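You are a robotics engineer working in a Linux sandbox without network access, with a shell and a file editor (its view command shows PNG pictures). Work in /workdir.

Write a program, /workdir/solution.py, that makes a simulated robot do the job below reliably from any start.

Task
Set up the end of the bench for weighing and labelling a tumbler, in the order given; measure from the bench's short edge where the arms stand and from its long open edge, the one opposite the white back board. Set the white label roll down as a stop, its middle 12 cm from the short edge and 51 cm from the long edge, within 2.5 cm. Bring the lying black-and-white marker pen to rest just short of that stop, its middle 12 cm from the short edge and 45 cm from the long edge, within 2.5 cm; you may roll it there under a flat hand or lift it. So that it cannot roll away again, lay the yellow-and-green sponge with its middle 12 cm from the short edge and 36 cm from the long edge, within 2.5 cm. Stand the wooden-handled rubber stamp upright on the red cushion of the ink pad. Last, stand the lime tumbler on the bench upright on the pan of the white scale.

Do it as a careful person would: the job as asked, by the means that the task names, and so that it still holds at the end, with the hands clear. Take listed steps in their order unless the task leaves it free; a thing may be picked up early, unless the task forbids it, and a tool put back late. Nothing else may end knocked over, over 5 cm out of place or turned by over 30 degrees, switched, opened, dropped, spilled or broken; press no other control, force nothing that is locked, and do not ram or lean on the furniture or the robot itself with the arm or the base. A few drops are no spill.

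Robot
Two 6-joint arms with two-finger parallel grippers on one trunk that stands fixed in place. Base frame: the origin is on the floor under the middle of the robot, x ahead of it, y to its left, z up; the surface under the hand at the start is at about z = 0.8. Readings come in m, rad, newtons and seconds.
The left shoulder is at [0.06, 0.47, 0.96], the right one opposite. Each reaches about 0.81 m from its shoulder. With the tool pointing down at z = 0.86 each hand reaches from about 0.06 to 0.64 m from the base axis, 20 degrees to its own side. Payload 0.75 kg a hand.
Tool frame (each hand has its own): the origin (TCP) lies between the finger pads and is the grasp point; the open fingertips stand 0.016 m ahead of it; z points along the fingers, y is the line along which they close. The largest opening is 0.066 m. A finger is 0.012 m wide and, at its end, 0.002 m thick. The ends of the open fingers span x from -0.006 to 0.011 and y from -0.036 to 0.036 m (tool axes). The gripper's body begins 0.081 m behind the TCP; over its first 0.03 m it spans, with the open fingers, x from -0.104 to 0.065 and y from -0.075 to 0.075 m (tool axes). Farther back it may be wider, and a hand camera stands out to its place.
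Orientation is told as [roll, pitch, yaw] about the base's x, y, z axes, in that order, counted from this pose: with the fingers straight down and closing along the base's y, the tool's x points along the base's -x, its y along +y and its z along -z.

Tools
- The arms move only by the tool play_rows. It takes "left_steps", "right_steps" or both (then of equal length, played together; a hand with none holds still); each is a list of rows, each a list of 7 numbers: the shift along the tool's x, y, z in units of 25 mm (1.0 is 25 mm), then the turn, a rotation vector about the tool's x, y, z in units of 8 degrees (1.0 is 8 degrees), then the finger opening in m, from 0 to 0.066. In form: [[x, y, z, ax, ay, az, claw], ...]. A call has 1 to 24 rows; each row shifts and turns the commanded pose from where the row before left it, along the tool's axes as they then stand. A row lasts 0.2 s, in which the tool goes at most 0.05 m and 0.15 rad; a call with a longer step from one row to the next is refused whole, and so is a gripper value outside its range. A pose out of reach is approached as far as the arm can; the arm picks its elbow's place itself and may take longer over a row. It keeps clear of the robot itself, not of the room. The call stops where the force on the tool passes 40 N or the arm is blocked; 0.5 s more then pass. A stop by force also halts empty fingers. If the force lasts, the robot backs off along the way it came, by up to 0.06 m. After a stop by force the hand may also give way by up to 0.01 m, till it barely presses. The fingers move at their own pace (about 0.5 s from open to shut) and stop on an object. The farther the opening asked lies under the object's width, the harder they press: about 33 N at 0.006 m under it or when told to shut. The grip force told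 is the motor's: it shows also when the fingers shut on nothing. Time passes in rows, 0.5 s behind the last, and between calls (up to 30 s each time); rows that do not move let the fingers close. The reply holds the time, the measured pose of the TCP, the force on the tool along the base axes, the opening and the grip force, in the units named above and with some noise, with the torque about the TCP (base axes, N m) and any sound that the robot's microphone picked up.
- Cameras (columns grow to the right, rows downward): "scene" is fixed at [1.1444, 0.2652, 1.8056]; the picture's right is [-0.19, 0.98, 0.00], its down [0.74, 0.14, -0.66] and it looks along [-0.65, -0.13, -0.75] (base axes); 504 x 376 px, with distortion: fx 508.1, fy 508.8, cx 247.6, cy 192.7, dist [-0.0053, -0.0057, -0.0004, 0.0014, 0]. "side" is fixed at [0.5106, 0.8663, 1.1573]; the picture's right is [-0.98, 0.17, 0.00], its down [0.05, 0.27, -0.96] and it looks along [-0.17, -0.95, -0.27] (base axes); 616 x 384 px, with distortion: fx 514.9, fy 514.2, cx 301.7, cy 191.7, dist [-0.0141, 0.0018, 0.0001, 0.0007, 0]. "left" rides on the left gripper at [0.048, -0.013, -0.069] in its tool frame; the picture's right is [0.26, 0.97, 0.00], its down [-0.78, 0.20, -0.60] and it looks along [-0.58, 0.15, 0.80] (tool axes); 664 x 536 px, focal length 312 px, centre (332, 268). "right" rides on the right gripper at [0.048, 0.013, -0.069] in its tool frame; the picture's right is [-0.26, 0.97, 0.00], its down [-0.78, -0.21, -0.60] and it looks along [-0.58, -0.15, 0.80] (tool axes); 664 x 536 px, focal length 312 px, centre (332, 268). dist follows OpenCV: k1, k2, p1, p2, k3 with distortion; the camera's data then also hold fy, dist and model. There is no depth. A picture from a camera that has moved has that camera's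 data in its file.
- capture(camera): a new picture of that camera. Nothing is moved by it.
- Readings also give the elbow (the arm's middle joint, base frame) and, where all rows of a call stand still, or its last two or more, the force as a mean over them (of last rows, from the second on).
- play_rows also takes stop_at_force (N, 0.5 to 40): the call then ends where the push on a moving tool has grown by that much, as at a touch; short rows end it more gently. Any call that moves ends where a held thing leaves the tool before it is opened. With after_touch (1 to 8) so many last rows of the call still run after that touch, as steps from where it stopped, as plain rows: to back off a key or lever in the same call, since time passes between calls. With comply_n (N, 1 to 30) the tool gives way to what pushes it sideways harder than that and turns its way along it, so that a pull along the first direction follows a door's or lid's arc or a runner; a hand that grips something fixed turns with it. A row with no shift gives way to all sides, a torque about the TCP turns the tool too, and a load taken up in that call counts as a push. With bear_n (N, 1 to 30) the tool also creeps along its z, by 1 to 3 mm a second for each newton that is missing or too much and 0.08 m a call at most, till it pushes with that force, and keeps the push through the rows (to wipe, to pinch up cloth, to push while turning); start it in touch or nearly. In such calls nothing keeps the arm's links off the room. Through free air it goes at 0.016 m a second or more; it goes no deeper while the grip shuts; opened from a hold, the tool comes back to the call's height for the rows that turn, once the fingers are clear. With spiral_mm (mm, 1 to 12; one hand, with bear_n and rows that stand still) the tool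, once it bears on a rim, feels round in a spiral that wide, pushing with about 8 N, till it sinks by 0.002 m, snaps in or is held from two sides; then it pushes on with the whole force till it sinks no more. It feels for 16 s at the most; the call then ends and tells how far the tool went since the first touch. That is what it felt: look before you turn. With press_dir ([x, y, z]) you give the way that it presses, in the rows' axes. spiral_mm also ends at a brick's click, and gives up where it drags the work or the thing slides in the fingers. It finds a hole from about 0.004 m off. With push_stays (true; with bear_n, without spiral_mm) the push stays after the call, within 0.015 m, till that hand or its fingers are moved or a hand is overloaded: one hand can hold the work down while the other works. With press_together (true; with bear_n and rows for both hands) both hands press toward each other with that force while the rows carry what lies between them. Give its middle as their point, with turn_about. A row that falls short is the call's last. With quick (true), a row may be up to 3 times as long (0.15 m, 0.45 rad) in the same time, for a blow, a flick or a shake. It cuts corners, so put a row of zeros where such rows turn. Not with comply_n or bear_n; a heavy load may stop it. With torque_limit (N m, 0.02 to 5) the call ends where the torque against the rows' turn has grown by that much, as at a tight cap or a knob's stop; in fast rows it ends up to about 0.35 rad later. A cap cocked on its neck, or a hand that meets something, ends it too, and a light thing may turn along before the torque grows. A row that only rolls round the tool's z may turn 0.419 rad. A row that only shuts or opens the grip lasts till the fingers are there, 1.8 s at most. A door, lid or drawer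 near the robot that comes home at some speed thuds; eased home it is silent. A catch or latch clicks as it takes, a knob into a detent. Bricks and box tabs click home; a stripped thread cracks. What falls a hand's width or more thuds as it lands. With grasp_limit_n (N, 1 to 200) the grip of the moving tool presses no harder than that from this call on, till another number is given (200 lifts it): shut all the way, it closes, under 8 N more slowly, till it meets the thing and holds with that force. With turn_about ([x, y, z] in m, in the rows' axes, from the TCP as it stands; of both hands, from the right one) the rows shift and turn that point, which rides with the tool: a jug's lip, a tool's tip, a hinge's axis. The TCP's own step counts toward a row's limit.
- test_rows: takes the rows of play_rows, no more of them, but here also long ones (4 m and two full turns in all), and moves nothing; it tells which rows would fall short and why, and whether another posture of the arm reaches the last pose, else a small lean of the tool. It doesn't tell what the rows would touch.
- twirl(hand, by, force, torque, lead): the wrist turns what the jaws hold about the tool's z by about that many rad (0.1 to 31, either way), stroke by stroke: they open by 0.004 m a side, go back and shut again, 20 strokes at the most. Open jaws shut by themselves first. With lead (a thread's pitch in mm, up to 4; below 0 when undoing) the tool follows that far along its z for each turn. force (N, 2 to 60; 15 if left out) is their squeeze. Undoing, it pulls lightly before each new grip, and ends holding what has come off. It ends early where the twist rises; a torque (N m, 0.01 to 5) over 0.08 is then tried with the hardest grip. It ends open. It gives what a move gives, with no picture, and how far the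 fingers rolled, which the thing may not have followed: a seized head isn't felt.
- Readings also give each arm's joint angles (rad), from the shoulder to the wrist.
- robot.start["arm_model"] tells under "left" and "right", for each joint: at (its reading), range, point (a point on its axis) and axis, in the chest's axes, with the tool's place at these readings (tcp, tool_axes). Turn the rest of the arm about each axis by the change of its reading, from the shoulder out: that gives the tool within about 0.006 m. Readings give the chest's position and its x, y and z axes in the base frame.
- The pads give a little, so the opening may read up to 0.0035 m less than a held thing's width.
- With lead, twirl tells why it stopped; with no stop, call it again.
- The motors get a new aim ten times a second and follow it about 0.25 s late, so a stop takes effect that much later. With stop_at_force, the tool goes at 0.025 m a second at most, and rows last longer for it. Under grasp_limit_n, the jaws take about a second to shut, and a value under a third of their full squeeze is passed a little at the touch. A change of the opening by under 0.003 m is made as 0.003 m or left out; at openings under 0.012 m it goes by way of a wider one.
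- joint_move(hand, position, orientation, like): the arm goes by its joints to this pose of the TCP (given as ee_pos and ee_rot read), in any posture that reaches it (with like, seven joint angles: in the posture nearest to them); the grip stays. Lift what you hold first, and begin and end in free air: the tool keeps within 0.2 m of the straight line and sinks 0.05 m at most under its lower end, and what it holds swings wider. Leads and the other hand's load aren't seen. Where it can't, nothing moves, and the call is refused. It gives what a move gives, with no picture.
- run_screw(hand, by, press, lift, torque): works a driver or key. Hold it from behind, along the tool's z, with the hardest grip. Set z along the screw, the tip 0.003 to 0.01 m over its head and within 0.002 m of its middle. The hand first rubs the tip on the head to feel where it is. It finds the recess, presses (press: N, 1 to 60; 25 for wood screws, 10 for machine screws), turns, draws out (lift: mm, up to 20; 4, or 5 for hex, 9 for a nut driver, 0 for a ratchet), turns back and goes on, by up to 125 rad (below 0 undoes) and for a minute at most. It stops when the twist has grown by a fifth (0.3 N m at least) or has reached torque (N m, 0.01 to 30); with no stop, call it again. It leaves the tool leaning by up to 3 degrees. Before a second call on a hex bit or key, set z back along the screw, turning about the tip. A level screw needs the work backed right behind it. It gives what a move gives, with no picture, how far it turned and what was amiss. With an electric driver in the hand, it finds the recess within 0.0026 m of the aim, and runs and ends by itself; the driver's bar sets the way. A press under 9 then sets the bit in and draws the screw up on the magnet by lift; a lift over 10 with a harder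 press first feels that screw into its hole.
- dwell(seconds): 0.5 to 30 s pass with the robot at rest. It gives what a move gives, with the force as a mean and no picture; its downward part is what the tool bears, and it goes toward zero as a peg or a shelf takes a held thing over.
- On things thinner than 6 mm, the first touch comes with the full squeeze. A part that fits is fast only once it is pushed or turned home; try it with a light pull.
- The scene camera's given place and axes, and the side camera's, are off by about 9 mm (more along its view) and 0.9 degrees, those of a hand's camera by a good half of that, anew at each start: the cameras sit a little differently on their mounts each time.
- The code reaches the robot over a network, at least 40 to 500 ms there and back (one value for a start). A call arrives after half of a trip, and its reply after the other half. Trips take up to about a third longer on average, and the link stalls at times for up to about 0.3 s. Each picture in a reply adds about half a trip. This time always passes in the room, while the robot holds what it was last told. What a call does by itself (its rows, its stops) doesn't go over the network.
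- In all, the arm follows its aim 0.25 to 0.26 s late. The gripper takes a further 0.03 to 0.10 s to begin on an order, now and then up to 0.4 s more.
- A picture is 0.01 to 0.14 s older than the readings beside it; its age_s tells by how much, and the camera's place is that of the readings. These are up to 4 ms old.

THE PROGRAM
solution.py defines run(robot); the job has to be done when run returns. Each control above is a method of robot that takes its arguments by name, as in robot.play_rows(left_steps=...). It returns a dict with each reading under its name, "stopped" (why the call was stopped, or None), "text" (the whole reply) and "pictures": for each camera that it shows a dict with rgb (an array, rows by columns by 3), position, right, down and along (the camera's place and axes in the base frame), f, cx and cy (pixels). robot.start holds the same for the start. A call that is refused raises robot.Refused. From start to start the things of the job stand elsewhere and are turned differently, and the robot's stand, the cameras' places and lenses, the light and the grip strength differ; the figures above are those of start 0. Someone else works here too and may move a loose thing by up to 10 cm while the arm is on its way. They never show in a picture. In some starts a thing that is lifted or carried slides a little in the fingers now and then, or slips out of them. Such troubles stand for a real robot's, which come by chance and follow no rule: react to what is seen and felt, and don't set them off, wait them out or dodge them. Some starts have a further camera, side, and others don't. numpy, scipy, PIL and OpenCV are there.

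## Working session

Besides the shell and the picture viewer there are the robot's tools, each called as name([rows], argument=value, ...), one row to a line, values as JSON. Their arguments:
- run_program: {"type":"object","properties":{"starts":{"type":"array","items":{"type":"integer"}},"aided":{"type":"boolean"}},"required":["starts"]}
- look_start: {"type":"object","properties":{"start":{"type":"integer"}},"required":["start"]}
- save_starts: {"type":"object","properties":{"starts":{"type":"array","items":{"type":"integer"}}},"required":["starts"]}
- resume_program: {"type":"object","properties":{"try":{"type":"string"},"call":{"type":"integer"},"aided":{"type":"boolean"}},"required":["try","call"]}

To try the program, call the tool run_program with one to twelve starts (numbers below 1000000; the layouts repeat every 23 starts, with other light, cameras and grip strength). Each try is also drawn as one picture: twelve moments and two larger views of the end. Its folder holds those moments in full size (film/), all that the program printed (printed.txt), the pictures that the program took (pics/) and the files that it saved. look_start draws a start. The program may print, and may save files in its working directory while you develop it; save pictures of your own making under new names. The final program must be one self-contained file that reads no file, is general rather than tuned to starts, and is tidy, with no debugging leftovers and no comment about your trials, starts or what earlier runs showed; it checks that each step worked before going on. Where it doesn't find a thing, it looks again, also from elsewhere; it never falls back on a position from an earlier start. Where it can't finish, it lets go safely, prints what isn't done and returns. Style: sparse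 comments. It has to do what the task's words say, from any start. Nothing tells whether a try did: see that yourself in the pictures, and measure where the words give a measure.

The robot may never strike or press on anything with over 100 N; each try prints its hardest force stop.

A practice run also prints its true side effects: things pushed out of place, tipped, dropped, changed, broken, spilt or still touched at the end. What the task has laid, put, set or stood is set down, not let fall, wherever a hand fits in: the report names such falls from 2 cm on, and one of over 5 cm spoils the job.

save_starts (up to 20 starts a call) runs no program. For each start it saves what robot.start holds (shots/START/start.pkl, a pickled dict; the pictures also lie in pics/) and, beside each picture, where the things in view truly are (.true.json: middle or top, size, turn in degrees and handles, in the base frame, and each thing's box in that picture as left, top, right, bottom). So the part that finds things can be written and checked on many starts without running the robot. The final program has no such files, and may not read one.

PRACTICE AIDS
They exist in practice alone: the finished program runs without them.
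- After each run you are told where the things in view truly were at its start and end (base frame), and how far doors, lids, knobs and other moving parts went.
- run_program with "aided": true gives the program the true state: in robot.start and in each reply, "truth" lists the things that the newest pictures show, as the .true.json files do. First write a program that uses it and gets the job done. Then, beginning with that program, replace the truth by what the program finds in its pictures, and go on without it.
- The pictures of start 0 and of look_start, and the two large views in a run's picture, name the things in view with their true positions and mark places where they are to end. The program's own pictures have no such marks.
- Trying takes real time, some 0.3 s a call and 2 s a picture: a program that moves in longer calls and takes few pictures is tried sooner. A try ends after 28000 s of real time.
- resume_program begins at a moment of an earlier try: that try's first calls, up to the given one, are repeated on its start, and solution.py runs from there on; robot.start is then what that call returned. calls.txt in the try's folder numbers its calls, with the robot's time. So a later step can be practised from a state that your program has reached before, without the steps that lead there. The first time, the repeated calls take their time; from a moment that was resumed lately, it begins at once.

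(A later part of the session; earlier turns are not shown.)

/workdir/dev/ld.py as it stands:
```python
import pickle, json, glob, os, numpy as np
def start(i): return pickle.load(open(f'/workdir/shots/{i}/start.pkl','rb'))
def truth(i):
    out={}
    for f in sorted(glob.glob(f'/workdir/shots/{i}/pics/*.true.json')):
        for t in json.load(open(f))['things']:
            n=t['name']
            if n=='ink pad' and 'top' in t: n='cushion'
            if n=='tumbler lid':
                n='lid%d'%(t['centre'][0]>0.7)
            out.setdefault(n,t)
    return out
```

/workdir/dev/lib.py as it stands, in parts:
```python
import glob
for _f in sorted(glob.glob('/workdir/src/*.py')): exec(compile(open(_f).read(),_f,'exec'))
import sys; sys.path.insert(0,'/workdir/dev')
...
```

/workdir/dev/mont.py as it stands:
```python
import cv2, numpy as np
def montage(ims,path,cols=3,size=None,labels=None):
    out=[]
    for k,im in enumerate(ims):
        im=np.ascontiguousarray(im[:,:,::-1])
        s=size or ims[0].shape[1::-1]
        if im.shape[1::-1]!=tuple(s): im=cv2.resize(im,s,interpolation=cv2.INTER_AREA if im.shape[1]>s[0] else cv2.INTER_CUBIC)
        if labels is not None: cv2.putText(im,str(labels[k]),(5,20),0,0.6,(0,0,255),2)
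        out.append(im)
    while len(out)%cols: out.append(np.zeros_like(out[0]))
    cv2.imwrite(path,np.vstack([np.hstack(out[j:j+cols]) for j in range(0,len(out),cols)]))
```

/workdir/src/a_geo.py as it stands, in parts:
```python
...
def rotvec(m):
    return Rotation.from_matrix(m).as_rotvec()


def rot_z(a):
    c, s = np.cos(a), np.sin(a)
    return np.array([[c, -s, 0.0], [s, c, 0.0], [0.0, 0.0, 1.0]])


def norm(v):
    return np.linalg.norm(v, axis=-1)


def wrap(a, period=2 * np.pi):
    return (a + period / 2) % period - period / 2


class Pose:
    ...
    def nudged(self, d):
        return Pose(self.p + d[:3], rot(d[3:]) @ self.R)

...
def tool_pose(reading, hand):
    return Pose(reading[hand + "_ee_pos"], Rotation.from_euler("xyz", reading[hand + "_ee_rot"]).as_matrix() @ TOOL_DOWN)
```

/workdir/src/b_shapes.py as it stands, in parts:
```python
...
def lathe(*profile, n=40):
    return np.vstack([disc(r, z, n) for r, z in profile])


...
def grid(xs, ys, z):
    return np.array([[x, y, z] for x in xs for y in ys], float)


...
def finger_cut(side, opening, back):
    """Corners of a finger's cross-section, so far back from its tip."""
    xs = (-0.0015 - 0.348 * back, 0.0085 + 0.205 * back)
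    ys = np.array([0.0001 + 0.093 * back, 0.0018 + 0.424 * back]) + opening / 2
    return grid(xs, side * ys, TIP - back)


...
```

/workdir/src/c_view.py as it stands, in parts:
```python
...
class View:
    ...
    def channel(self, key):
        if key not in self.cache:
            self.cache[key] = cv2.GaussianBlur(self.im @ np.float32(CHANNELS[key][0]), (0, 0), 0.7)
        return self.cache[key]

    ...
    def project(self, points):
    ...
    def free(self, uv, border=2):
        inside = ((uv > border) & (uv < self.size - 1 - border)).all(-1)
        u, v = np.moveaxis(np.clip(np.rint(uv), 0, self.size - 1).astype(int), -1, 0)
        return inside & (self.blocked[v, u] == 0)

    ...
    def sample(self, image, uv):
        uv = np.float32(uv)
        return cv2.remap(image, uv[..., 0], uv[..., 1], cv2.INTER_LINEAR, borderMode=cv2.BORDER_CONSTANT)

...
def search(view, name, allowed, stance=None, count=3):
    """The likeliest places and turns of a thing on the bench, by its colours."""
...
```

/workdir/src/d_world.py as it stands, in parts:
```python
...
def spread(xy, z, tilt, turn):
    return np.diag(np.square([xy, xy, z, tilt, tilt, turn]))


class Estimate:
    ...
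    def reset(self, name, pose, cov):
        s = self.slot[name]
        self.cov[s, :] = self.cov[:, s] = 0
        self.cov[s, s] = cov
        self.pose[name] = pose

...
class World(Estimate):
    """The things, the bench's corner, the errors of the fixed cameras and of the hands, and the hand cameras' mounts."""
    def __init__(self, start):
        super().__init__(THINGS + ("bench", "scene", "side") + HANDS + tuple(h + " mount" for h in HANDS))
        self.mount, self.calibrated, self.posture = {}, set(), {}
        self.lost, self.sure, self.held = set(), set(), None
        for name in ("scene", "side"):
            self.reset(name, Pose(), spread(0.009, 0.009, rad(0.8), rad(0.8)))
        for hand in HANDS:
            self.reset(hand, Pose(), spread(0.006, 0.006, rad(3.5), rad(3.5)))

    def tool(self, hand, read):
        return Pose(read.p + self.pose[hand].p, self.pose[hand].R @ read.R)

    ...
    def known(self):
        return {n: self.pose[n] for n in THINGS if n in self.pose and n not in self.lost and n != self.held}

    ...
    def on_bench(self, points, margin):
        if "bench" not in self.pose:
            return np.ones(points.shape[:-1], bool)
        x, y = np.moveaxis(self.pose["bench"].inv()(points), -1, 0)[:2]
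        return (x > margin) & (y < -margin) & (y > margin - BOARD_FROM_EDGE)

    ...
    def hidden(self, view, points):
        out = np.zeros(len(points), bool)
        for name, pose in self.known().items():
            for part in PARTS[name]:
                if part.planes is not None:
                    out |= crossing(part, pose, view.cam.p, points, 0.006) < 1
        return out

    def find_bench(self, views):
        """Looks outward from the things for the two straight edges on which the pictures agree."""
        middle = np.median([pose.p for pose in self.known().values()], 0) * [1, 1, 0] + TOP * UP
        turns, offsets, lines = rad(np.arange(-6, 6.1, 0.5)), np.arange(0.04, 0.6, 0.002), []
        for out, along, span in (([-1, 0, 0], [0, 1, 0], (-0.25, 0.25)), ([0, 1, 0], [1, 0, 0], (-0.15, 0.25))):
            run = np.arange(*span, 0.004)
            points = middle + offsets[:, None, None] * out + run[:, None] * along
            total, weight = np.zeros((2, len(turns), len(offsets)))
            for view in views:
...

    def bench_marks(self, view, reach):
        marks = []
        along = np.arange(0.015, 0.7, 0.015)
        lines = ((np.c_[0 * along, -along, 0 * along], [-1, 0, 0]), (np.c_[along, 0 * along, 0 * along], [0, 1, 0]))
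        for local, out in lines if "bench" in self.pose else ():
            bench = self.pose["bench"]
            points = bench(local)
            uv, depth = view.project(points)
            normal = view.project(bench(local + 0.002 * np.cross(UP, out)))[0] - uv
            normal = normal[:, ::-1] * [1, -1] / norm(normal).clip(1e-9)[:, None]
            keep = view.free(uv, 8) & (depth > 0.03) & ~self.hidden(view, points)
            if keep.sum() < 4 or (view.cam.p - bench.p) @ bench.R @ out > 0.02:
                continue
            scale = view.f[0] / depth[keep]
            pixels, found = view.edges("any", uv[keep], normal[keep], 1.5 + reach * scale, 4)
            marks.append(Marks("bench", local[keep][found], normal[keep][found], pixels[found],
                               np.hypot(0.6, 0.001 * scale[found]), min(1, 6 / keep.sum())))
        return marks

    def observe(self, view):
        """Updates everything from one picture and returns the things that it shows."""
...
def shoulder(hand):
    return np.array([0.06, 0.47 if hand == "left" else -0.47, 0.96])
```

View /workdir/dev/a.png

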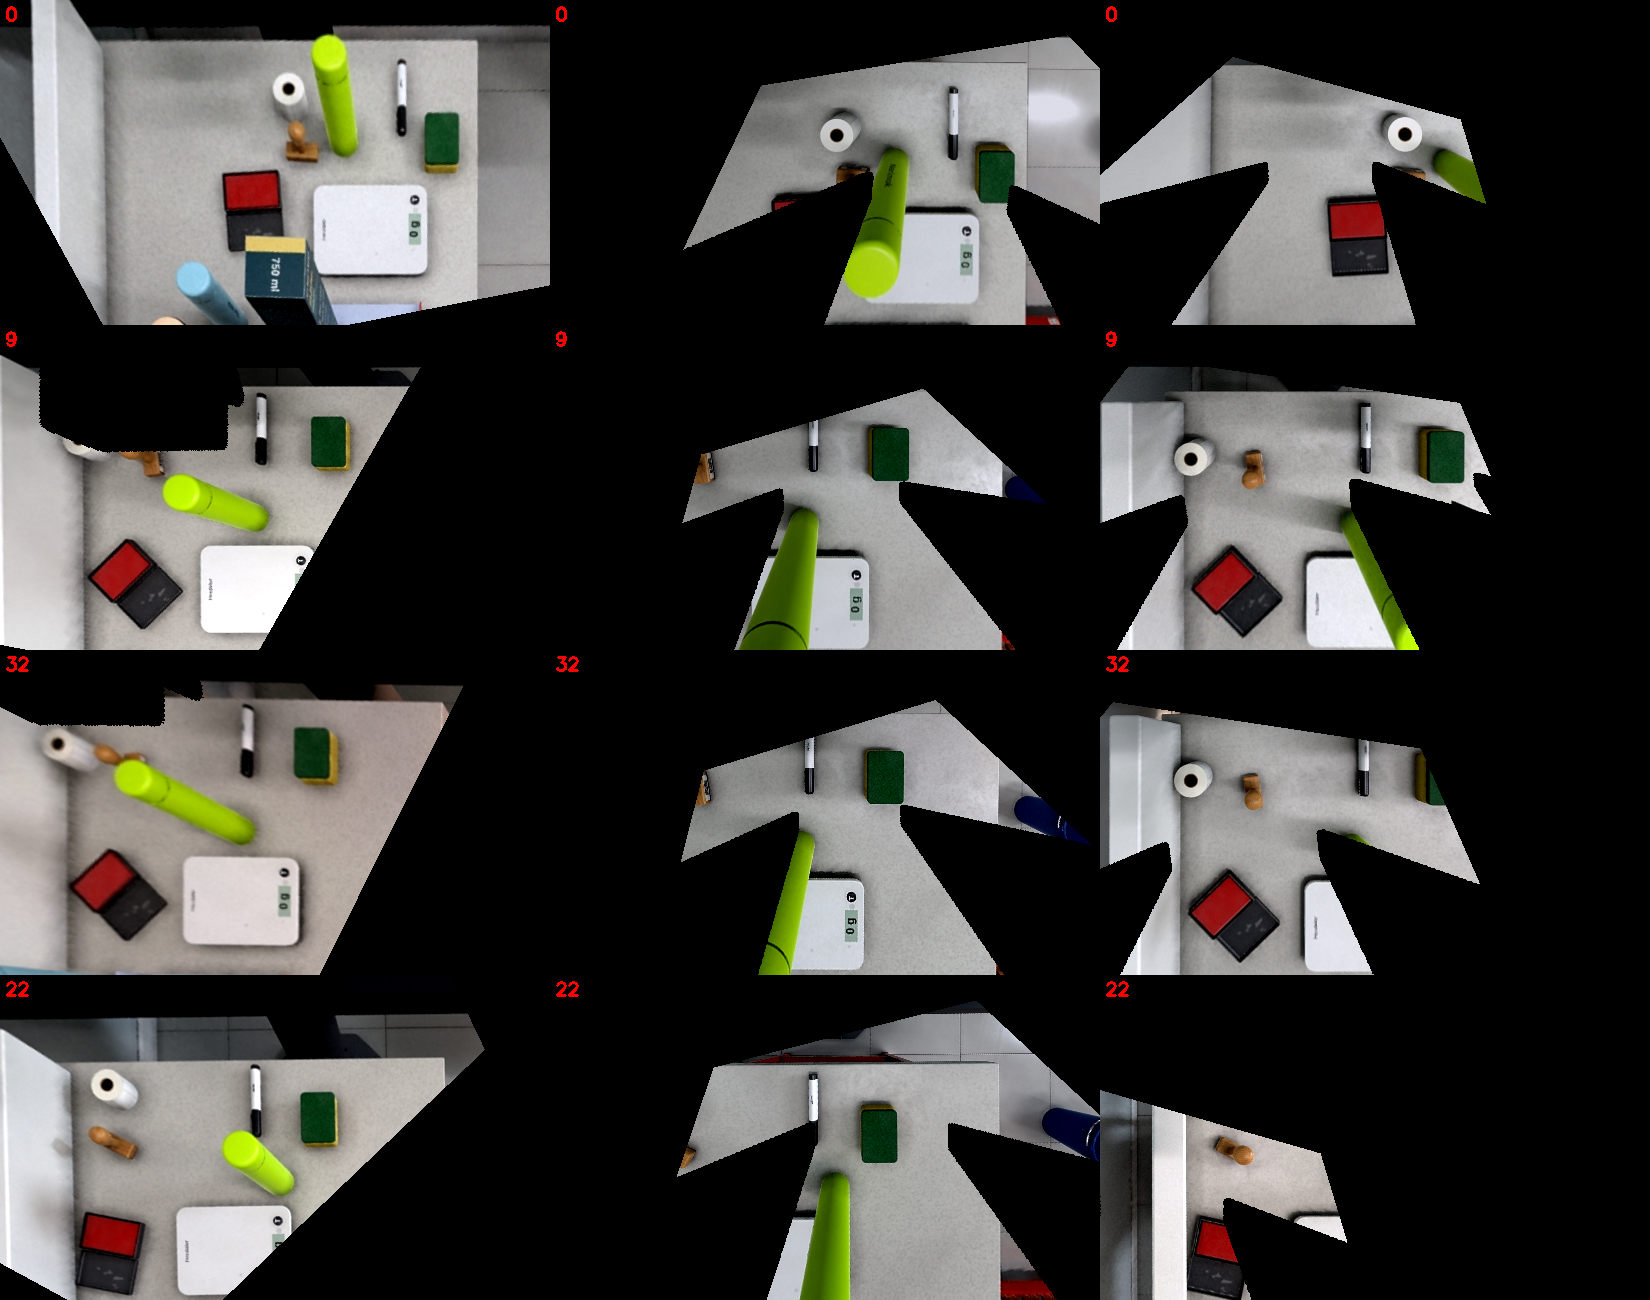

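```bash
cd /workdir; export OMP_NUM_THREADS=1 OPENBLAS_NUM_THREADS=1; python - <<'E'
p='src/d_world.py'; s=open(p).read()
a=s.index('    def find_bench'); b=s.index('    def bench_marks')
s=s[:a]+'''    def line_evidence(self, view, points, run, turns):
        """For each turn and offset: how much of that line on the bench's plane shows as a step, and how much is in view."""
        uv, depth = view.project(points)
        valid = view.free(uv, 6) & (depth > 0.05)
        valid[valid] = ~self.hidden(view, points[valid])
        valid &= np.roll(valid, 5, 0) & np.roll(valid, -5, 0)
        flat = view.sample(view.channel("any"), uv)
        step = np.roll(flat, 1, 0) - np.roll(flat, -1, 0)
        step = np.clip((step - (np.roll(step, 4, 0) + np.roll(step, -4, 0)) / 3) / 0.035, -1, 1) * valid
        rows = np.arange(len(points))[:, None] + np.rint(run * np.tan(turns)[:, None, None] / 0.002).astype(int)
        index = rows.clip(0, len(points) - 1), np.arange(len(run))
        count = valid[index].sum(2)
        share = np.abs(step[index].reshape(len(turns), len(points), 5, -1).sum(3)).sum(2) / np.maximum(count, 80)
        return 0.8 * maximum_filter1d(share, 5) + 0.2 * share, np.sqrt(count / len(run))

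    def find_bench(self, views):
        """Looks outward from the things for the two straight edges on which the pictures agree."""
        middle = np.median([pose.p for pose in self.known().values()], 0) * [1, 1, 0] + TOP * UP
        turns, offsets, lines = rad(np.arange(-6, 6.1, 0.4)), np.arange(0.04, 0.6, 0.002), []
        for out, along, first in np.array([[[-1, 0, 0], [0, 1, 0], [0, -0.25, 0]], [[0, 1, 0], [1, 0, 0], [0.05, 0, 0]]]):
            run = np.arange(-100, 100) * 0.002
            centre = middle + first * [1, 0, 0]
            points = centre + offsets[:, None, None] * out + run[:, None] * along
            share, weight = np.array([self.line_evidence(view, points, run, turns) for view in views]).swapaxes(0, 1)
            score = (share * weight).sum(0) / (weight.sum(0) + 0.3)
            best = score.max(0)
            self.profiles.append((centre @ out + offsets, best))
            if best.max() < 0.4:
                return False
            k = int(np.argmax(best > max(0.4, 0.75 * best.max())))
            k += int(best[k:k + 5].argmax())
            turn = turns[score[:, k].argmax()]
            normal = np.cos(turn) * out - np.sin(turn) * along
            lines.append((normal, normal @ (centre + offsets[k] * out)))
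        (short, short_at), (long, long_at) = lines
        if abs(short @ long) > 0.05:
            return False
        corner = np.linalg.solve([short, long, UP], [short_at, long_at, TOP])
        yaw = (np.arctan2(-short[1], -short[0]) + np.arctan2(-long[0], long[1])) / 2
        self.reset("bench", Pose(corner, rot_z(yaw)), spread(0.008, 0.0003, 0.001, rad(1.5)))
        self.lost |= {name for name, pose in self.known().items() if not self.on_bench(pose.p, 0)}
        return True

'''+s[b:]
s=s.replace("self.lost, self.sure, self.held = set(), set(), None","self.lost, self.sure, self.held = set(), set(), None\n        self.profiles = []")
open(p,'w').write(s)
E
cat > src/e_plan.py <<'E'
# ---------------------------------------------------------------- planning
# A stance of the hand is [x, y, z, yaw, roll, pitch]: the TCP, and the turns away from pointing straight down.

def turned(q):
    q = np.asarray(q, float)
    R = Rotation.from_euler("ZXY", q[..., 3:].reshape(-1, 3) * [1, 1, -1]).as_matrix() @ TOOL_DOWN
    return R.reshape(q.shape[:-1] + (3, 3))


def pose_of(q):
    return Pose(q[:3], turned(q))


def unwound(q, hand):
    """The same stances, with the yaw counted from the direction in which the arm points."""
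    q = np.array(q, float)
    heading = np.arctan2(q[..., 1] - shoulder(hand)[1], q[..., 0] - shoulder(hand)[0])
    q[..., 3] = heading + wrap(q[..., 3] - heading)
    return q


def stance_of(pose, hand):
    return unwound(np.r_[pose.p, Rotation.from_matrix(pose.R @ TOOL_DOWN).as_euler("ZXY") * [1, 1, -1]], hand)


def backed(q, distance):
    q = np.array(q, float)
    q[..., :3] -= distance * turned(q)[..., 2]
    return q


def raised(q, height):
    return q + np.r_[0, 0, height, 0, 0, 0]


def posture(hand, p, R):
    """Solves the arm for TCP poses. Returns elbow, wrist, the three wrist angles and how far the joints are from their limits."""
    wrist = p - 0.1997 * R[..., 2]
    arm = wrist - shoulder(hand)
    out, length = norm(arm[..., :2]), norm(arm)
    flat = arm * [1, 1, 0] / out[..., None]
    lift = np.arctan2(arm[..., 2], out) + np.arccos(np.clip((length ** 2 + 0.306 ** 2 - 0.3 ** 2) / (0.612 * length), -1, 1))
    elbow = shoulder(hand) + 0.306 * (np.cos(lift)[..., None] * flat + np.sin(lift)[..., None] * UP)
    ex, ey = (wrist - elbow) / norm(wrist - elbow)[..., None], np.cross(UP, flat)
    ez = np.cross(ex, ey)
    tx, ty, tz = ((e * R[..., 2]).sum(-1) for e in (ex, ey, ez))
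    twist, bend = np.arctan2(ty, -tz), np.arccos(tx.clip(-1, 1))
    hinge = np.cos(twist)[..., None] * ey + np.sin(twist)[..., None] * ez
    spin = np.arctan2((hinge * R[..., 0]).sum(-1), (hinge * R[..., 1]).sum(-1))
    spare = np.minimum.reduce([(0.599 - length) * 8, (length - 0.17) * 4, lift - 0.17, 2.16 - bend, bend - 0.2,
                               2.0 - np.abs(twist), 2.6 - np.abs(spin)])
    return elbow, wrist, np.stack([twist, bend, spin], -1), spare


def shell(x, y, z):
    xs, ys = (np.linspace(a, b, int(np.ceil((b - a) / 0.022)) + 1) for a, b in (x, y))
    face = grid(xs, ys, z[0])
    edge = face[np.isin(face[:, 0], x) | np.isin(face[:, 1], y)]
    return np.vstack([face, edge[::2] + [0, 0, z[1] - z[0]]])


HAND_BODY = np.vstack([shell((-0.035, 0.03), (-0.075, 0.075), (-0.081, -0.12)), shell((-0.108, -0.05), (-0.028, 0.028), (-0.088, -0.15)),
                       shell((0.045, 0.065), (-0.025, 0.025), (-0.062, -0.11))])
# Upright prisms: centre x, y, half sizes, corner radius, height. The pad's lid may lie on either side.
PRISMS = {"roll": [(0, 0, 0.029, 0.029, 0.029, 0.044)], "pen": [(0, 0, 0.068, 0.01, 0.005, 0.019)],
          "sponge": [(0, 0, 0.048, 0.033, 0.005, 0.032)], "pad": [(0, 0, 0.055, 0.108, 0.003, 0.016)],
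          "stamp": [(0, 0, 0.031, 0.016, 0.003, 0.017), (0, 0, 0.015, 0.015, 0.015, 0.078)],
          "tumbler": [(0, 0, 0.028, 0.028, 0.028, 0.2)], "scale": [(0, 0, 0.085, 0.11, 0.02, 0.02)]}
SKIN = {"roll": lathe((0.029, 0), (0.029, 0.044), n=10), "pen": grid(np.linspace(-0.068, 0.068, 7), (-0.009, 0.009), 0),
        "sponge": grid(np.linspace(-0.048, 0.048, 5), (-0.033, 0, 0.033), 0), "stamp": grid((-0.031, 0, 0.031), (-0.016, 0.016), 0),
        "tumbler": lathe((0.028, 0), (0.028, 0.07), (0.028, 0.2), n=10)}


def prisms_of(name, pose):
    return [(*pose([x, y, 0])[:2], pose.yaw, hx, hy, r, pose.p[2] + h) for x, y, hx, hy, r, h in PRISMS[name]]


def distance(prisms, points):
    x, y, z = np.float32(np.moveaxis(points, -1, 0), order="C")
    least = np.full(x.shape, 1, np.float32)
    for cx, cy, yaw, hx, hy, r, top in np.float32(prisms):
        c, s, dx, dy = np.cos(yaw), np.sin(yaw), x - cx, y - cy
        u, v = np.abs(c * dx + s * dy) - (hx - r), np.abs(c * dy - s * dx) - (hy - r)
        side = np.sqrt(np.maximum(u, 0) ** 2 + np.maximum(v, 0) ** 2) + np.minimum(np.maximum(u, v), 0) - r
        above = z - top
        gap = np.sqrt(np.maximum(side, 0) ** 2 + np.maximum(above, 0) ** 2) + np.minimum(np.maximum(side, above), 0)
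        np.minimum(least, gap, out=least)
    return least


class Room:
    """What one hand has to keep clear of."""

    def __init__(self, world, hand, without=()):
        self.hand, self.error = hand, world.pose[hand]
        self.prisms = [(0, 0, 0, 0.19, 0.62, 0, 0.835), (0, 0, 0, 0.03, 0.03, 0.03, 2)]
        self.prisms += [(*shoulder(h)[:2], 0, 0.075, 0.075, 0.075, 1.0) for h in HANDS]
        self.prisms += [p for name, pose in world.known().items() if name not in without for p in prisms_of(name, pose)]
        if "bench" in world.pose:
            bench = world.pose["bench"]
            self.prisms.append((*bench([0.52, -BOARD_FROM_EDGE - 0.015, 0])[:2], bench.yaw, 0.5, 0.015, 0, TOP + 0.14))
            self.prisms.append((world.far + 0.3, 0, 0, 0.3, 1, 0, TOP + 0.4))

    def spare(self, q):
        return posture(self.hand, q[..., :3] - self.error.p, self.error.R.T @ turned(q))[3]

    def check(self, q, opening, load=None, around=()):
        """Clearances of fingers, arm and load, the lowest point of fingers and load, the joints' spare and the wrist angles.
        The prisms in `around` are those of the thing that the fingers are about to enclose."""
        p, R = q[..., :3], turned(q)
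        elbow, wrist, angles, spare = posture(self.hand, p - self.error.p, self.error.R.T @ R)

        def placed(local):
            return np.float32(local) @ np.float32(R.swapaxes(-1, -2)) + np.float32(p[..., None, :])

        fingers = placed(np.vstack([finger_cut(s, opening, b) for s in (-1, 1) for b in (0, 0.015, 0.03, 0.045, 0.065)]))
        body = placed(HAND_BODY)
        links = np.concatenate([placed([[0, 0, -0.14], [0, 0, -0.17]]),
                                wrist[..., None, :] + (elbow - wrist)[..., None, :] * np.linspace(0, 1, 8)[:, None]], -2)
        every = self.prisms + list(around)
        arm = np.minimum.reduce([distance(every, body).min(-1), distance(every, links).min(-1) - 0.042, body[..., 2].min(-1) - TOP])
        near, low = distance(self.prisms, fingers).min(-1), fingers[..., 2].min(-1) - TOP
        if load is not None:
            load = placed(load)
            near, low = np.minimum(near, distance(self.prisms, load).min(-1)), load[..., 2].min(-1) - TOP
        return near, arm, low, spare, angles

    def strain(self, q, opening, load=None, around=()):
        """The cost of working in these stances; inf where the hand does not fit or reach."""
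        cost = np.full(q.shape[:-1], np.inf)
        ok = self.spare(q) > 0
        if ok.any():
            near, arm, _, spare, angles = self.check(q[ok], opening, load, around)
            soft = 4 * shortfall(near, 0.012) + 4 * shortfall(arm, 0.035) + 1.5 * shortfall(spare, 0.35) + 0.1 * (angles[..., ::2] ** 2).sum(-1)
            cost[ok] = np.where((near > 0.0015) & (arm > 0.008), soft, np.inf)
        return cost

    def route(self, start, end, opening, load=None, around=()):
        """A smooth, clear way between two stances (None if there is none). A load is kept low and is not tilted."""
        inner = BSpline.design_matrix(np.linspace(0, 1, 28), np.r_[0, 0, 0, np.linspace(0, 1, 4), 1, 1, 1], 3).toarray()[:, 1:-1]
        line = np.linspace(start, end, 28)
        room = Room.__new__(Room)
        room.__dict__ = dict(self.__dict__, prisms=self.prisms + list(around))
        want = 0.05 if load is None else 0.028

        def judge(bends):
            q = line + inner @ bends
            near, arm, low, spare, angles = room.check(q, opening, load)
            gap = np.minimum(near, low)
            steps = norm(np.diff(q * [1, 1, 1, 0.06, 0.15, 0.15], axis=1)) + 0.03 * norm(np.diff(angles, axis=1))
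            pain = 3 * shortfall(gap, want) + 3 * shortfall(arm, 0.055) + 1.5 * shortfall(spare, 0.15)
            if load is not None:
                pain += np.maximum(low - 0.035, 0) / 0.008
            worst = np.minimum.reduce([gap, arm - 0.005, spare / 10 + 0.004])
            allowed = np.minimum(0.006, np.minimum(worst[:, 0], worst[:, -1]) - 0.002)
            fault = np.maximum(allowed[:, None] - worst, 0)
            return steps.sum(1) + (0.01 * pain[:, 1:] + steps * pain[:, 1:]).sum(1) + 300 * fault.sum(1), fault.max(1) == 0, pain.max(1)

        rng = np.random.default_rng(0)
        scale = np.array([0.07, 0.07, 0.07, 0.4, 0, 0.25] if load is None else [0.06, 0.06, 0.012, 0.5, 0, 0])
        bends = np.zeros((1, 4, 6))
        cost, clear, pain = judge(bends)
        for size in (1.3, 0.6, 0.4, 0.25, 0.15, 0.1, 0.06) if pain[0] > 0.05 else ():
            count = 160 if size > 1 else 60
            noise = rng.normal(size=(count, 1, 6)) + 0.7 * rng.normal(size=(count, 4, 6))
            noise *= rng.random((count, 1, 6)) < 0.7
            new = bends[rng.integers(min(len(bends), 5), size=count)] + noise * scale * size
            bends, (cost, clear) = np.concatenate([bends, new]), (np.r_[a, b] for a, b in zip((cost, clear), judge(new)))
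            order = np.argsort(cost)[:8]
            bends, cost, clear = bends[order], cost[order], clear[order]
        return (line + inner @ bends[0], cost[0]) if clear[0] else (None, np.inf)


def shortfall(value, wanted):
    return np.maximum(1 - value / wanted, 0) ** 2


E
cat > src/f_arm.py <<'E'
# ---------------------------------------------------------------- moving

class Mishap(Exception):
    pass


class Arm:
    def __init__(self, job, hand):
        self.job, self.world, self.hand = job, job.world, hand
        self.aimed, self.claw = self.read(), OPEN

    def read(self):
        return tool_pose(self.job.reading, self.hand)

    def pose(self):
        return self.world.tool(self.hand, self.read())

    def stance(self):
        return stance_of(self.pose(), self.hand)

    def opening(self):
        return self.job.reading[self.hand + "_opening"]

    def play(self, aims, rest=3, **options):
        """Sends the commanded pose through these poses. Returns why it was stopped, if it was."""
        aims = list(aims) + [aims[-1] if len(aims) else self.aimed] * rest
        for k in range(0, len(aims), 24):
            rows = []
            for aim in aims[k:k + 24]:
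                step = self.aimed.inv() * aim
                rows.append([*map(float, step.p / 0.025), *map(float, rotvec(step.R) / rad(8)), self.claw])
                self.aimed = aim
            self.job.reading = self.job.robot.play_rows(**{self.hand + "_steps": rows}, **options)
            stopped = self.job.reading["stopped"]
            if not stopped and "fell short" in self.job.reading["text"]:
                stopped = "out of reach"
            if stopped:
                self.aimed = self.read()
                return stopped
        return None

    def follow(self, path, speed=0.03, rest=3, **options):
        """Moves the true tool from where it is along a path of stances, easing in and out."""
        path = np.vstack([self.stance(), path])
        path[1:, 3] += 2 * np.pi * np.rint((path[0, 3] - path[1, 3]) / (2 * np.pi)) * (abs(path[0, 3] - path[1, 3]) > 5.5)
        step = np.diff(path, axis=0)
        run = np.r_[0, np.cumsum(np.maximum(norm(step[:, :3]) / speed, np.abs(step[:, 3:]).sum(1) / min(0.13, 6 * speed)) + 1e-9)]
        count = int(np.ceil(run[-1])) + (3 if run[-1] > 2 else 1 if run[-1] > 0.3 else 0)
        pace = np.minimum(np.minimum(np.arange(1, count + 1) / 2, np.arange(count, 0, -1) / 4), 1)
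        at = np.cumsum(pace) / pace.sum() * run[-1]
        stances = np.stack([np.interp(at, run, column) for column in path.T], -1)
        lag, error = self.read().to(self.aimed), self.world.pose[self.hand]
        aims = [Pose(q[:3] - error.p, error.R.T @ turned(q)).nudged(lag) for q in stances]
        return self.play(aims, rest, **options)

    def move(self, path, speed=0.03, **options):
        stopped = self.follow(path, speed, **options)
        if stopped:
            raise Mishap(stopped)

    def settle(self, q, tolerance=0.0015, tries=3):
        """Corrects what friction and sag have left."""
        for _ in range(tries):
            miss = self.pose().to(pose_of(q))
            if norm(miss[:3]) < tolerance and norm(miss[3:]) < 14 * tolerance:
                return
            self.move(q, 0.012)

    def grip(self, opening, **options):
        self.claw = float(min(opening, OPEN))
        return self.play([], 3, **options)


E
cat > src/g_job.py <<'E'
# ---------------------------------------------------------------- the job

PARK = {"left": np.array([0.33, 0.42, 1.15, rad(-75), 0, 0]), "right": np.array([0.3, -0.42, 1.15, rad(75), 0, 0])}


class Job:
    def __init__(self, robot):
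        self.robot, self.reading = robot, robot.start
        self.world = World(robot.start)
        self.arms = {hand: Arm(self, hand) for hand in HANDS}
        self.cameras = [c for c in ("scene", "side") if c in robot.start["pictures"]]
        self.views = []

    def look(self, *cameras):
        seen = set()
        for camera in cameras:
            self.views.append(View(camera, self.robot.capture(camera=camera)["pictures"][camera], self.reading))
            seen |= self.world.observe(self.views[-1])
        return seen

    def travel(self, hand, q):
        arm = self.arms[hand]
        path, _ = Room(self.world, hand).route(arm.stance(), unwound(q, hand), arm.claw)
        if path is None:
            raise Mishap("no clear way")
        arm.move(path[1:])

    def survey(self):
        for camera in self.cameras + list(HANDS):
            self.views.append(View(camera, self.robot.start["pictures"][camera], self.reading))
            self.world.observe(self.views[-1])
        for hand, q in [("right", [0.34, -0.2, 1.14, 0, 0, 0]), ("right", PARK["right"]), ("left", [0.4, 0.16, 1.14, rad(70), 0, 0]),
                        ("left", [0.27, 0.22, 1.14, rad(10), 0, 0]), ("left", PARK["left"])]:
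            self.travel(hand, q)
            self.look(hand)
        self.look(*self.cameras)


def run(robot):
    Job(robot).survey()
E
cat > dev/debug.py <<'E'


# ---- development only
import pickle, time, traceback
_run = run
class _Spy:
    def __init__(s, robot):
        s.r=robot; s.start=robot.start; s.Refused=robot.Refused; s.log=[('start',{},s.slim(robot.start))]; s.n=0
    def slim(s, r):
        r=dict(r); r['pictures']={c:{k:(v if k!='rgb' else cv2.imencode('.png',np.ascontiguousarray(v))[1]) for k,v in p.items()} for c,p in r.get('pictures',{}).items()}
        return r
    def __getattr__(s, k):
        def f(**a):
            r=getattr(s.r,k)(**a); s.n+=1; s.log.append((k,a,s.slim(r))); return r
        return f
_notes=[]
def note(*a):
    t=' '.join(str(np.round(x,4).tolist()) if isinstance(x,(np.ndarray,float,np.floating)) else str(x) for x in a)
    _notes.append('%3d %s'%(_spy.n,t))
_observe=World.observe
def _obs(W,v):
    seen=_observe(W,v)
    note('  look',v.name,''.join((n[:2].upper() if n in v.fresh else n[:2]) for n in THINGS if n in seen),
         *( [np.round(1000*W.pose[v.name].p).astype(int).tolist(),np.round(np.degrees(rotvec(W.pose[v.name].R)),1).tolist()] if v.name in HANDS else []))
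    _spy.log[-1][2].setdefault('est',{})[v.name]=({n:(p.p,p.R) for n,p in W.pose.items()},(v.cam.p,v.cam.R),W.held,set(W.lost))
    return seen
World.observe=_obs
def run(robot):
    global _spy
    _spy=_Spy(robot); t0=time.process_time()
    try: _run(_spy)
    except Exception: note(traceback.format_exc()); print(traceback.format_exc()[-600:])
    finally:
        print('calls',_spy.n,'pictures',sum(l[0]=='capture' for l in _spy.log),'cpu %.0f'%(time.process_time()-t0))
        pickle.dump(_spy.log,open('log.pkl','wb')); open('notes.txt','w').write('\n'.join(_notes)+'\n')
E
cat > dev/build.py <<'E'
import glob,sys,re
s=''.join(open(f).read().rstrip('\n')+'\n\n\n' for f in sorted(glob.glob('/workdir/src/*.py'))).rstrip('\n')+'\n'
if 'final' in sys.argv: s=re.sub(r'(?m)^ *note\(.*\n','',s)
else: s+=open('/workdir/dev/debug.py').read()
compile(s,'solution.py','exec')
open('/workdir/solution.py','w').write(s); print(s.count('\n'),'lines')
E
cat >> dev/lib.py <<'E'
def note(*a): print(*[np.round(x,4).tolist() if isinstance(x,(np.ndarray,float,np.floating)) else x for x in a])
def load(run):
    d=glob.glob(f'/workdir/runs/{int(run):03d}_*')[0]; L=pickle.load(open(d+'/log.pkl','rb'))
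    for k,a,r in L:
        for p in r['pictures'].values(): p['rgb']=cv2.imdecode(p['rgb'],1)
    return L,int(re.search(r'start(\d+)',d).group(1))
import re
E
cat > /tmp/m.py <<'E'
exec(open('/workdir/dev/lib.py').read())
import time
L=pickle.load(open('/workdir/runs/005_start3/log.pkl','rb'))
for r in L[:30:2]:
  for h in HANDS:
    T=tool_pose(r,h); e,w,a,sp=posture(h,T.p,T.R)
    if h=='right' or r is L[28]: print(h,np.round(e-r[h+'_elbow'],3),np.round(a,2),np.round(r[h+'_joint angles'][4:],2),round(sp,2))
print(L[5]['text'])
W,V=pickle.load(open('/tmp/wv0.pkl','rb'))
t=time.time(); R=Room(W,'left'); path,c=R.route(np.array([0.35,0.25,0.86,0,0,0]),np.array([0.5,0.0,0.9,-.5,0,0.3]),OPEN); print(time.time()-t,c,len(HAND_BODY)); print(np.round(path[::3],3))
E
python /tmp/m.py; grep -rho "[^.]*short[^.]*\." runs/*/printed.txt | head -3; python - <<'E'
import pickle
L=pickle.load(open('/workdir/runs/005_start3/log.pkl','rb'))
for r in L:
    if 'short' in r['text']: print(r['text'][:600]); break
E
```

```text
right [0. 0. 0.] [-0.    1.56  0.53] [0.   1.56 0.52] 0.6
right [-0. -0. -0.] [-0.    1.85  0.61] [-0.    1.85  0.61] 0.31
right [ 0. -0. -0.] [ 0.    1.86 -0.96] [ 0.    1.86 -0.96] 0.3
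right [ 0. -0.  0.] [-0.    1.88  0.84] [0.   1.88 0.84] 0.28
right [-0.  0.  0.] [0.   1.88 2.4 ] [0.   1.88 2.4 ] 0.2
right [ 0.001 -0.     0.   ] [-0.13  1.45  0.52] [-0.13  1.45  0.52] 0.71
right [0. 0. 0.] [-0.11  1.31  0.21] [-0.11  1.31  0.2 ] 0.2
right [ 0. -0.  0.] [-0.    1.52  0.74] [0.   1.52 0.74] 0.64
right [-0.  0. -0.] [-0.    1.86  0.62] [-0.    1.86  0.62] 0.3
right [0. 0. 0.] [0.01 0.99 0.45] [0.01 0.99 0.45] 0.79
right [0. 0. 0.] [0.01 0.99 0.45] [0.01 0.99 0.45] 0.79
right [ 0.  0. -0.] [0.   1.25 0.51] [0.   1.25 0.51] 0.75
right [ 0.  0. -0.] [0.   1.25 0.51] [0.   1.25 0.51] 0.75
right [-0. -0.  0.] [0.   1.76 0.08] [0.   1.76 0.08] 0.4
left [-0.  0. -0.] [-0.01  1.77 -0.28] [0.01 1.77 0.28] 0.39
right [-0.001 -0.    -0.   ] [0.   1.76 0.08] [0.   1.76 0.08] 0.4
clock: 18.8
left_ee_pos: [0.3022, 0.4, 1.1189]
left_ee_rot: [-0.003, 0.017, 0.0]
left_contact_force: [7.7, -2.1, 2.5]
left_torque: [0.03, -0.17, 0.05]
left_opening: 0.0661
left_gripper_force: 0.0
left_joint angles: [0.276, -0.326, 0.0, 1.712, 0.009, 1.773, 0.278]
left_elbow: [0.0219, 0.481, 1.263]
right_ee_pos: [0.3488, -0.1542, 1.1288]
right_ee_rot: [-0.005, -0.019, 0.787]
right_contact_force: [-14.2, -17.8, -15.9]
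right_torque: [0.23, -0.34, -0.01]
right_opening: 0.0661
right_gripper_force: 0.2
right_joint angles: [0.833, 0.281, 0.0, 0.962, -0.007, 1.881, 0.044]
right_elbow: [0.1538, -0.366, 1.232]
right joints allow a turn about the tool's z of: [2.967, -2.967]
chest position: [0.0, 0.0001, 0.9602]
chest axes: [[1.0, 0.0, 0.0], [0.0, 1.0, 0.0], [0.0, 0.0, 1.0]]
{'stopped': None, 'text': 'right hand would fall short: row 1 (row 1: joint 5 at its end (1 is at the shoulder); short by 0.
0 rad; no clear posture reaches the last pose from here)', 'right hand would fall short': 'row 1 (row 1: joint 5 at its end (1 is at the shoulder); short by 0.Traceback (most recent call last):
  File "/tmp/m.py", line 10, in <module>
    t=time.time(); R=Room(W,'left'); path,c=R.route(np.array([0.35,0.25,0.86,0,0,0]),np.array([0.5,0.0,0.9,-.5,0,0.3]),OPEN); print(time.time()-t,c,len(HAND_BODY)); print(np.round(path[::3],3))
                                            ~~~~~~~^^^^^^^^^^^^^^^^^^^^^^^^^^^^^^^^^^^^^^^^^^^^^^^^^^^^^^^^^^^^^^^^^^^^^^^^^
  File "/workdir/src/e_plan.py", line 162, in route
    cost, clear, pain = judge(bends)
                        ~~~~~^^^^^^^
  File "/workdir/src/e_plan.py", line 148, in judge
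    near, arm, low, spare, angles = room.check(q, opening, load)
                                    ~~~~~~~~~~^^^^^^^^^^^^^^^^^^
  File "/workdir/src/e_plan.py", line 121, in check
    arm = np.minimum.reduce([distance(every, body).min(-1), distance(every, links).min(-1) - 0.042, body[..., 2].min(-1) - TOP])
                             ~~~~~~~~^^^^^^^^^^^^^
  File "/workdir/src/e_plan.py", line 79, in distance
    x, y, z = np.float32(np.moveaxis(points, -1, 0), order="C")
              ~~~~~~~~~~^^^^^^^^^^^^^^^^^^^^^^^^^^^^^^^^^^^^^^^
TypeError: function takes at most 1 argument (2 given)
```

```bash
cd /workdir; export OMP_NUM_THREADS=1 OPENBLAS_NUM_THREADS=1; sed -i 's/np.float32(np.moveaxis(points, -1, 0), order="C")/np.ascontiguousarray(np.moveaxis(points, -1, 0), np.float32)/' src/e_plan.py; python /tmp/m.py | tail -12; grep -rh "short" runs/*/printed.txt | cut -c1-400 | head -8; grep -h -i "fell\|fall" runs/*/calls.txt | head
```

```text
chest axes: [[1.0, 0.0, 0.0], [0.0, 1.0, 0.0], [0.0, 0.0, 1.0]]
0.16466808319091797 1.2493267627463207 76
[[ 0.35   0.25   0.86   0.     0.     0.   ]
 [ 0.276  0.209  0.921  0.5    0.     0.187]
 [ 0.256  0.176  0.916  0.651  0.     0.356]
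 [ 0.273  0.144  0.898  0.568  0.     0.481]
 [ 0.31   0.109  0.907  0.368  0.     0.547]
 [ 0.349  0.072  0.935  0.165  0.     0.576]
 [ 0.372  0.038  0.963  0.076  0.     0.599]
 [ 0.372  0.01   0.972  0.136  0.     0.624]
 [ 0.395 -0.005  0.953  0.064  0.     0.562]
 [ 0.5    0.     0.9   -0.5    0.     0.3  ]]
{'stopped': None, 'text': 'right hand would fall short: row 1 (row 1: joint 5 at its end (1 is at the shoulder); short by 0.298 m and 0.0 rad; no clear posture reaches the last pose from here)', 'right hand would fall short': 'row 1 (row 1: joint 5 at its end (1 is at the shoulder); short by 0.298 m and 0.0 rad; no clear posture reaches the last pose from here)', 'truth': [{'name': 'label roll', '
```

```bash
cd /workdir; export OMP_NUM_THREADS=1 OPENBLAS_NUM_THREADS=1; python - <<'E'
p='src/g_job.py'; s=open(p).read()
s=s.replace('''    Job(robot).survey()
''','''    job = Job(robot)
    job.survey()
    print(job.world.find_bench(job.views), job.world.pose["bench"].p if "bench" in job.world.pose else None)
    r = robot.play_rows(right_steps=[[0, 0, -1.5, 0, 0, 0, OPEN]] * 5)
    note({k: v for k, v in r.items() if "short" in k or k == "stopped"}, r["text"][-400:])
''')
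open(p,'w').write(s)
E
python dev/build.py
```

```text
1118 lines
```

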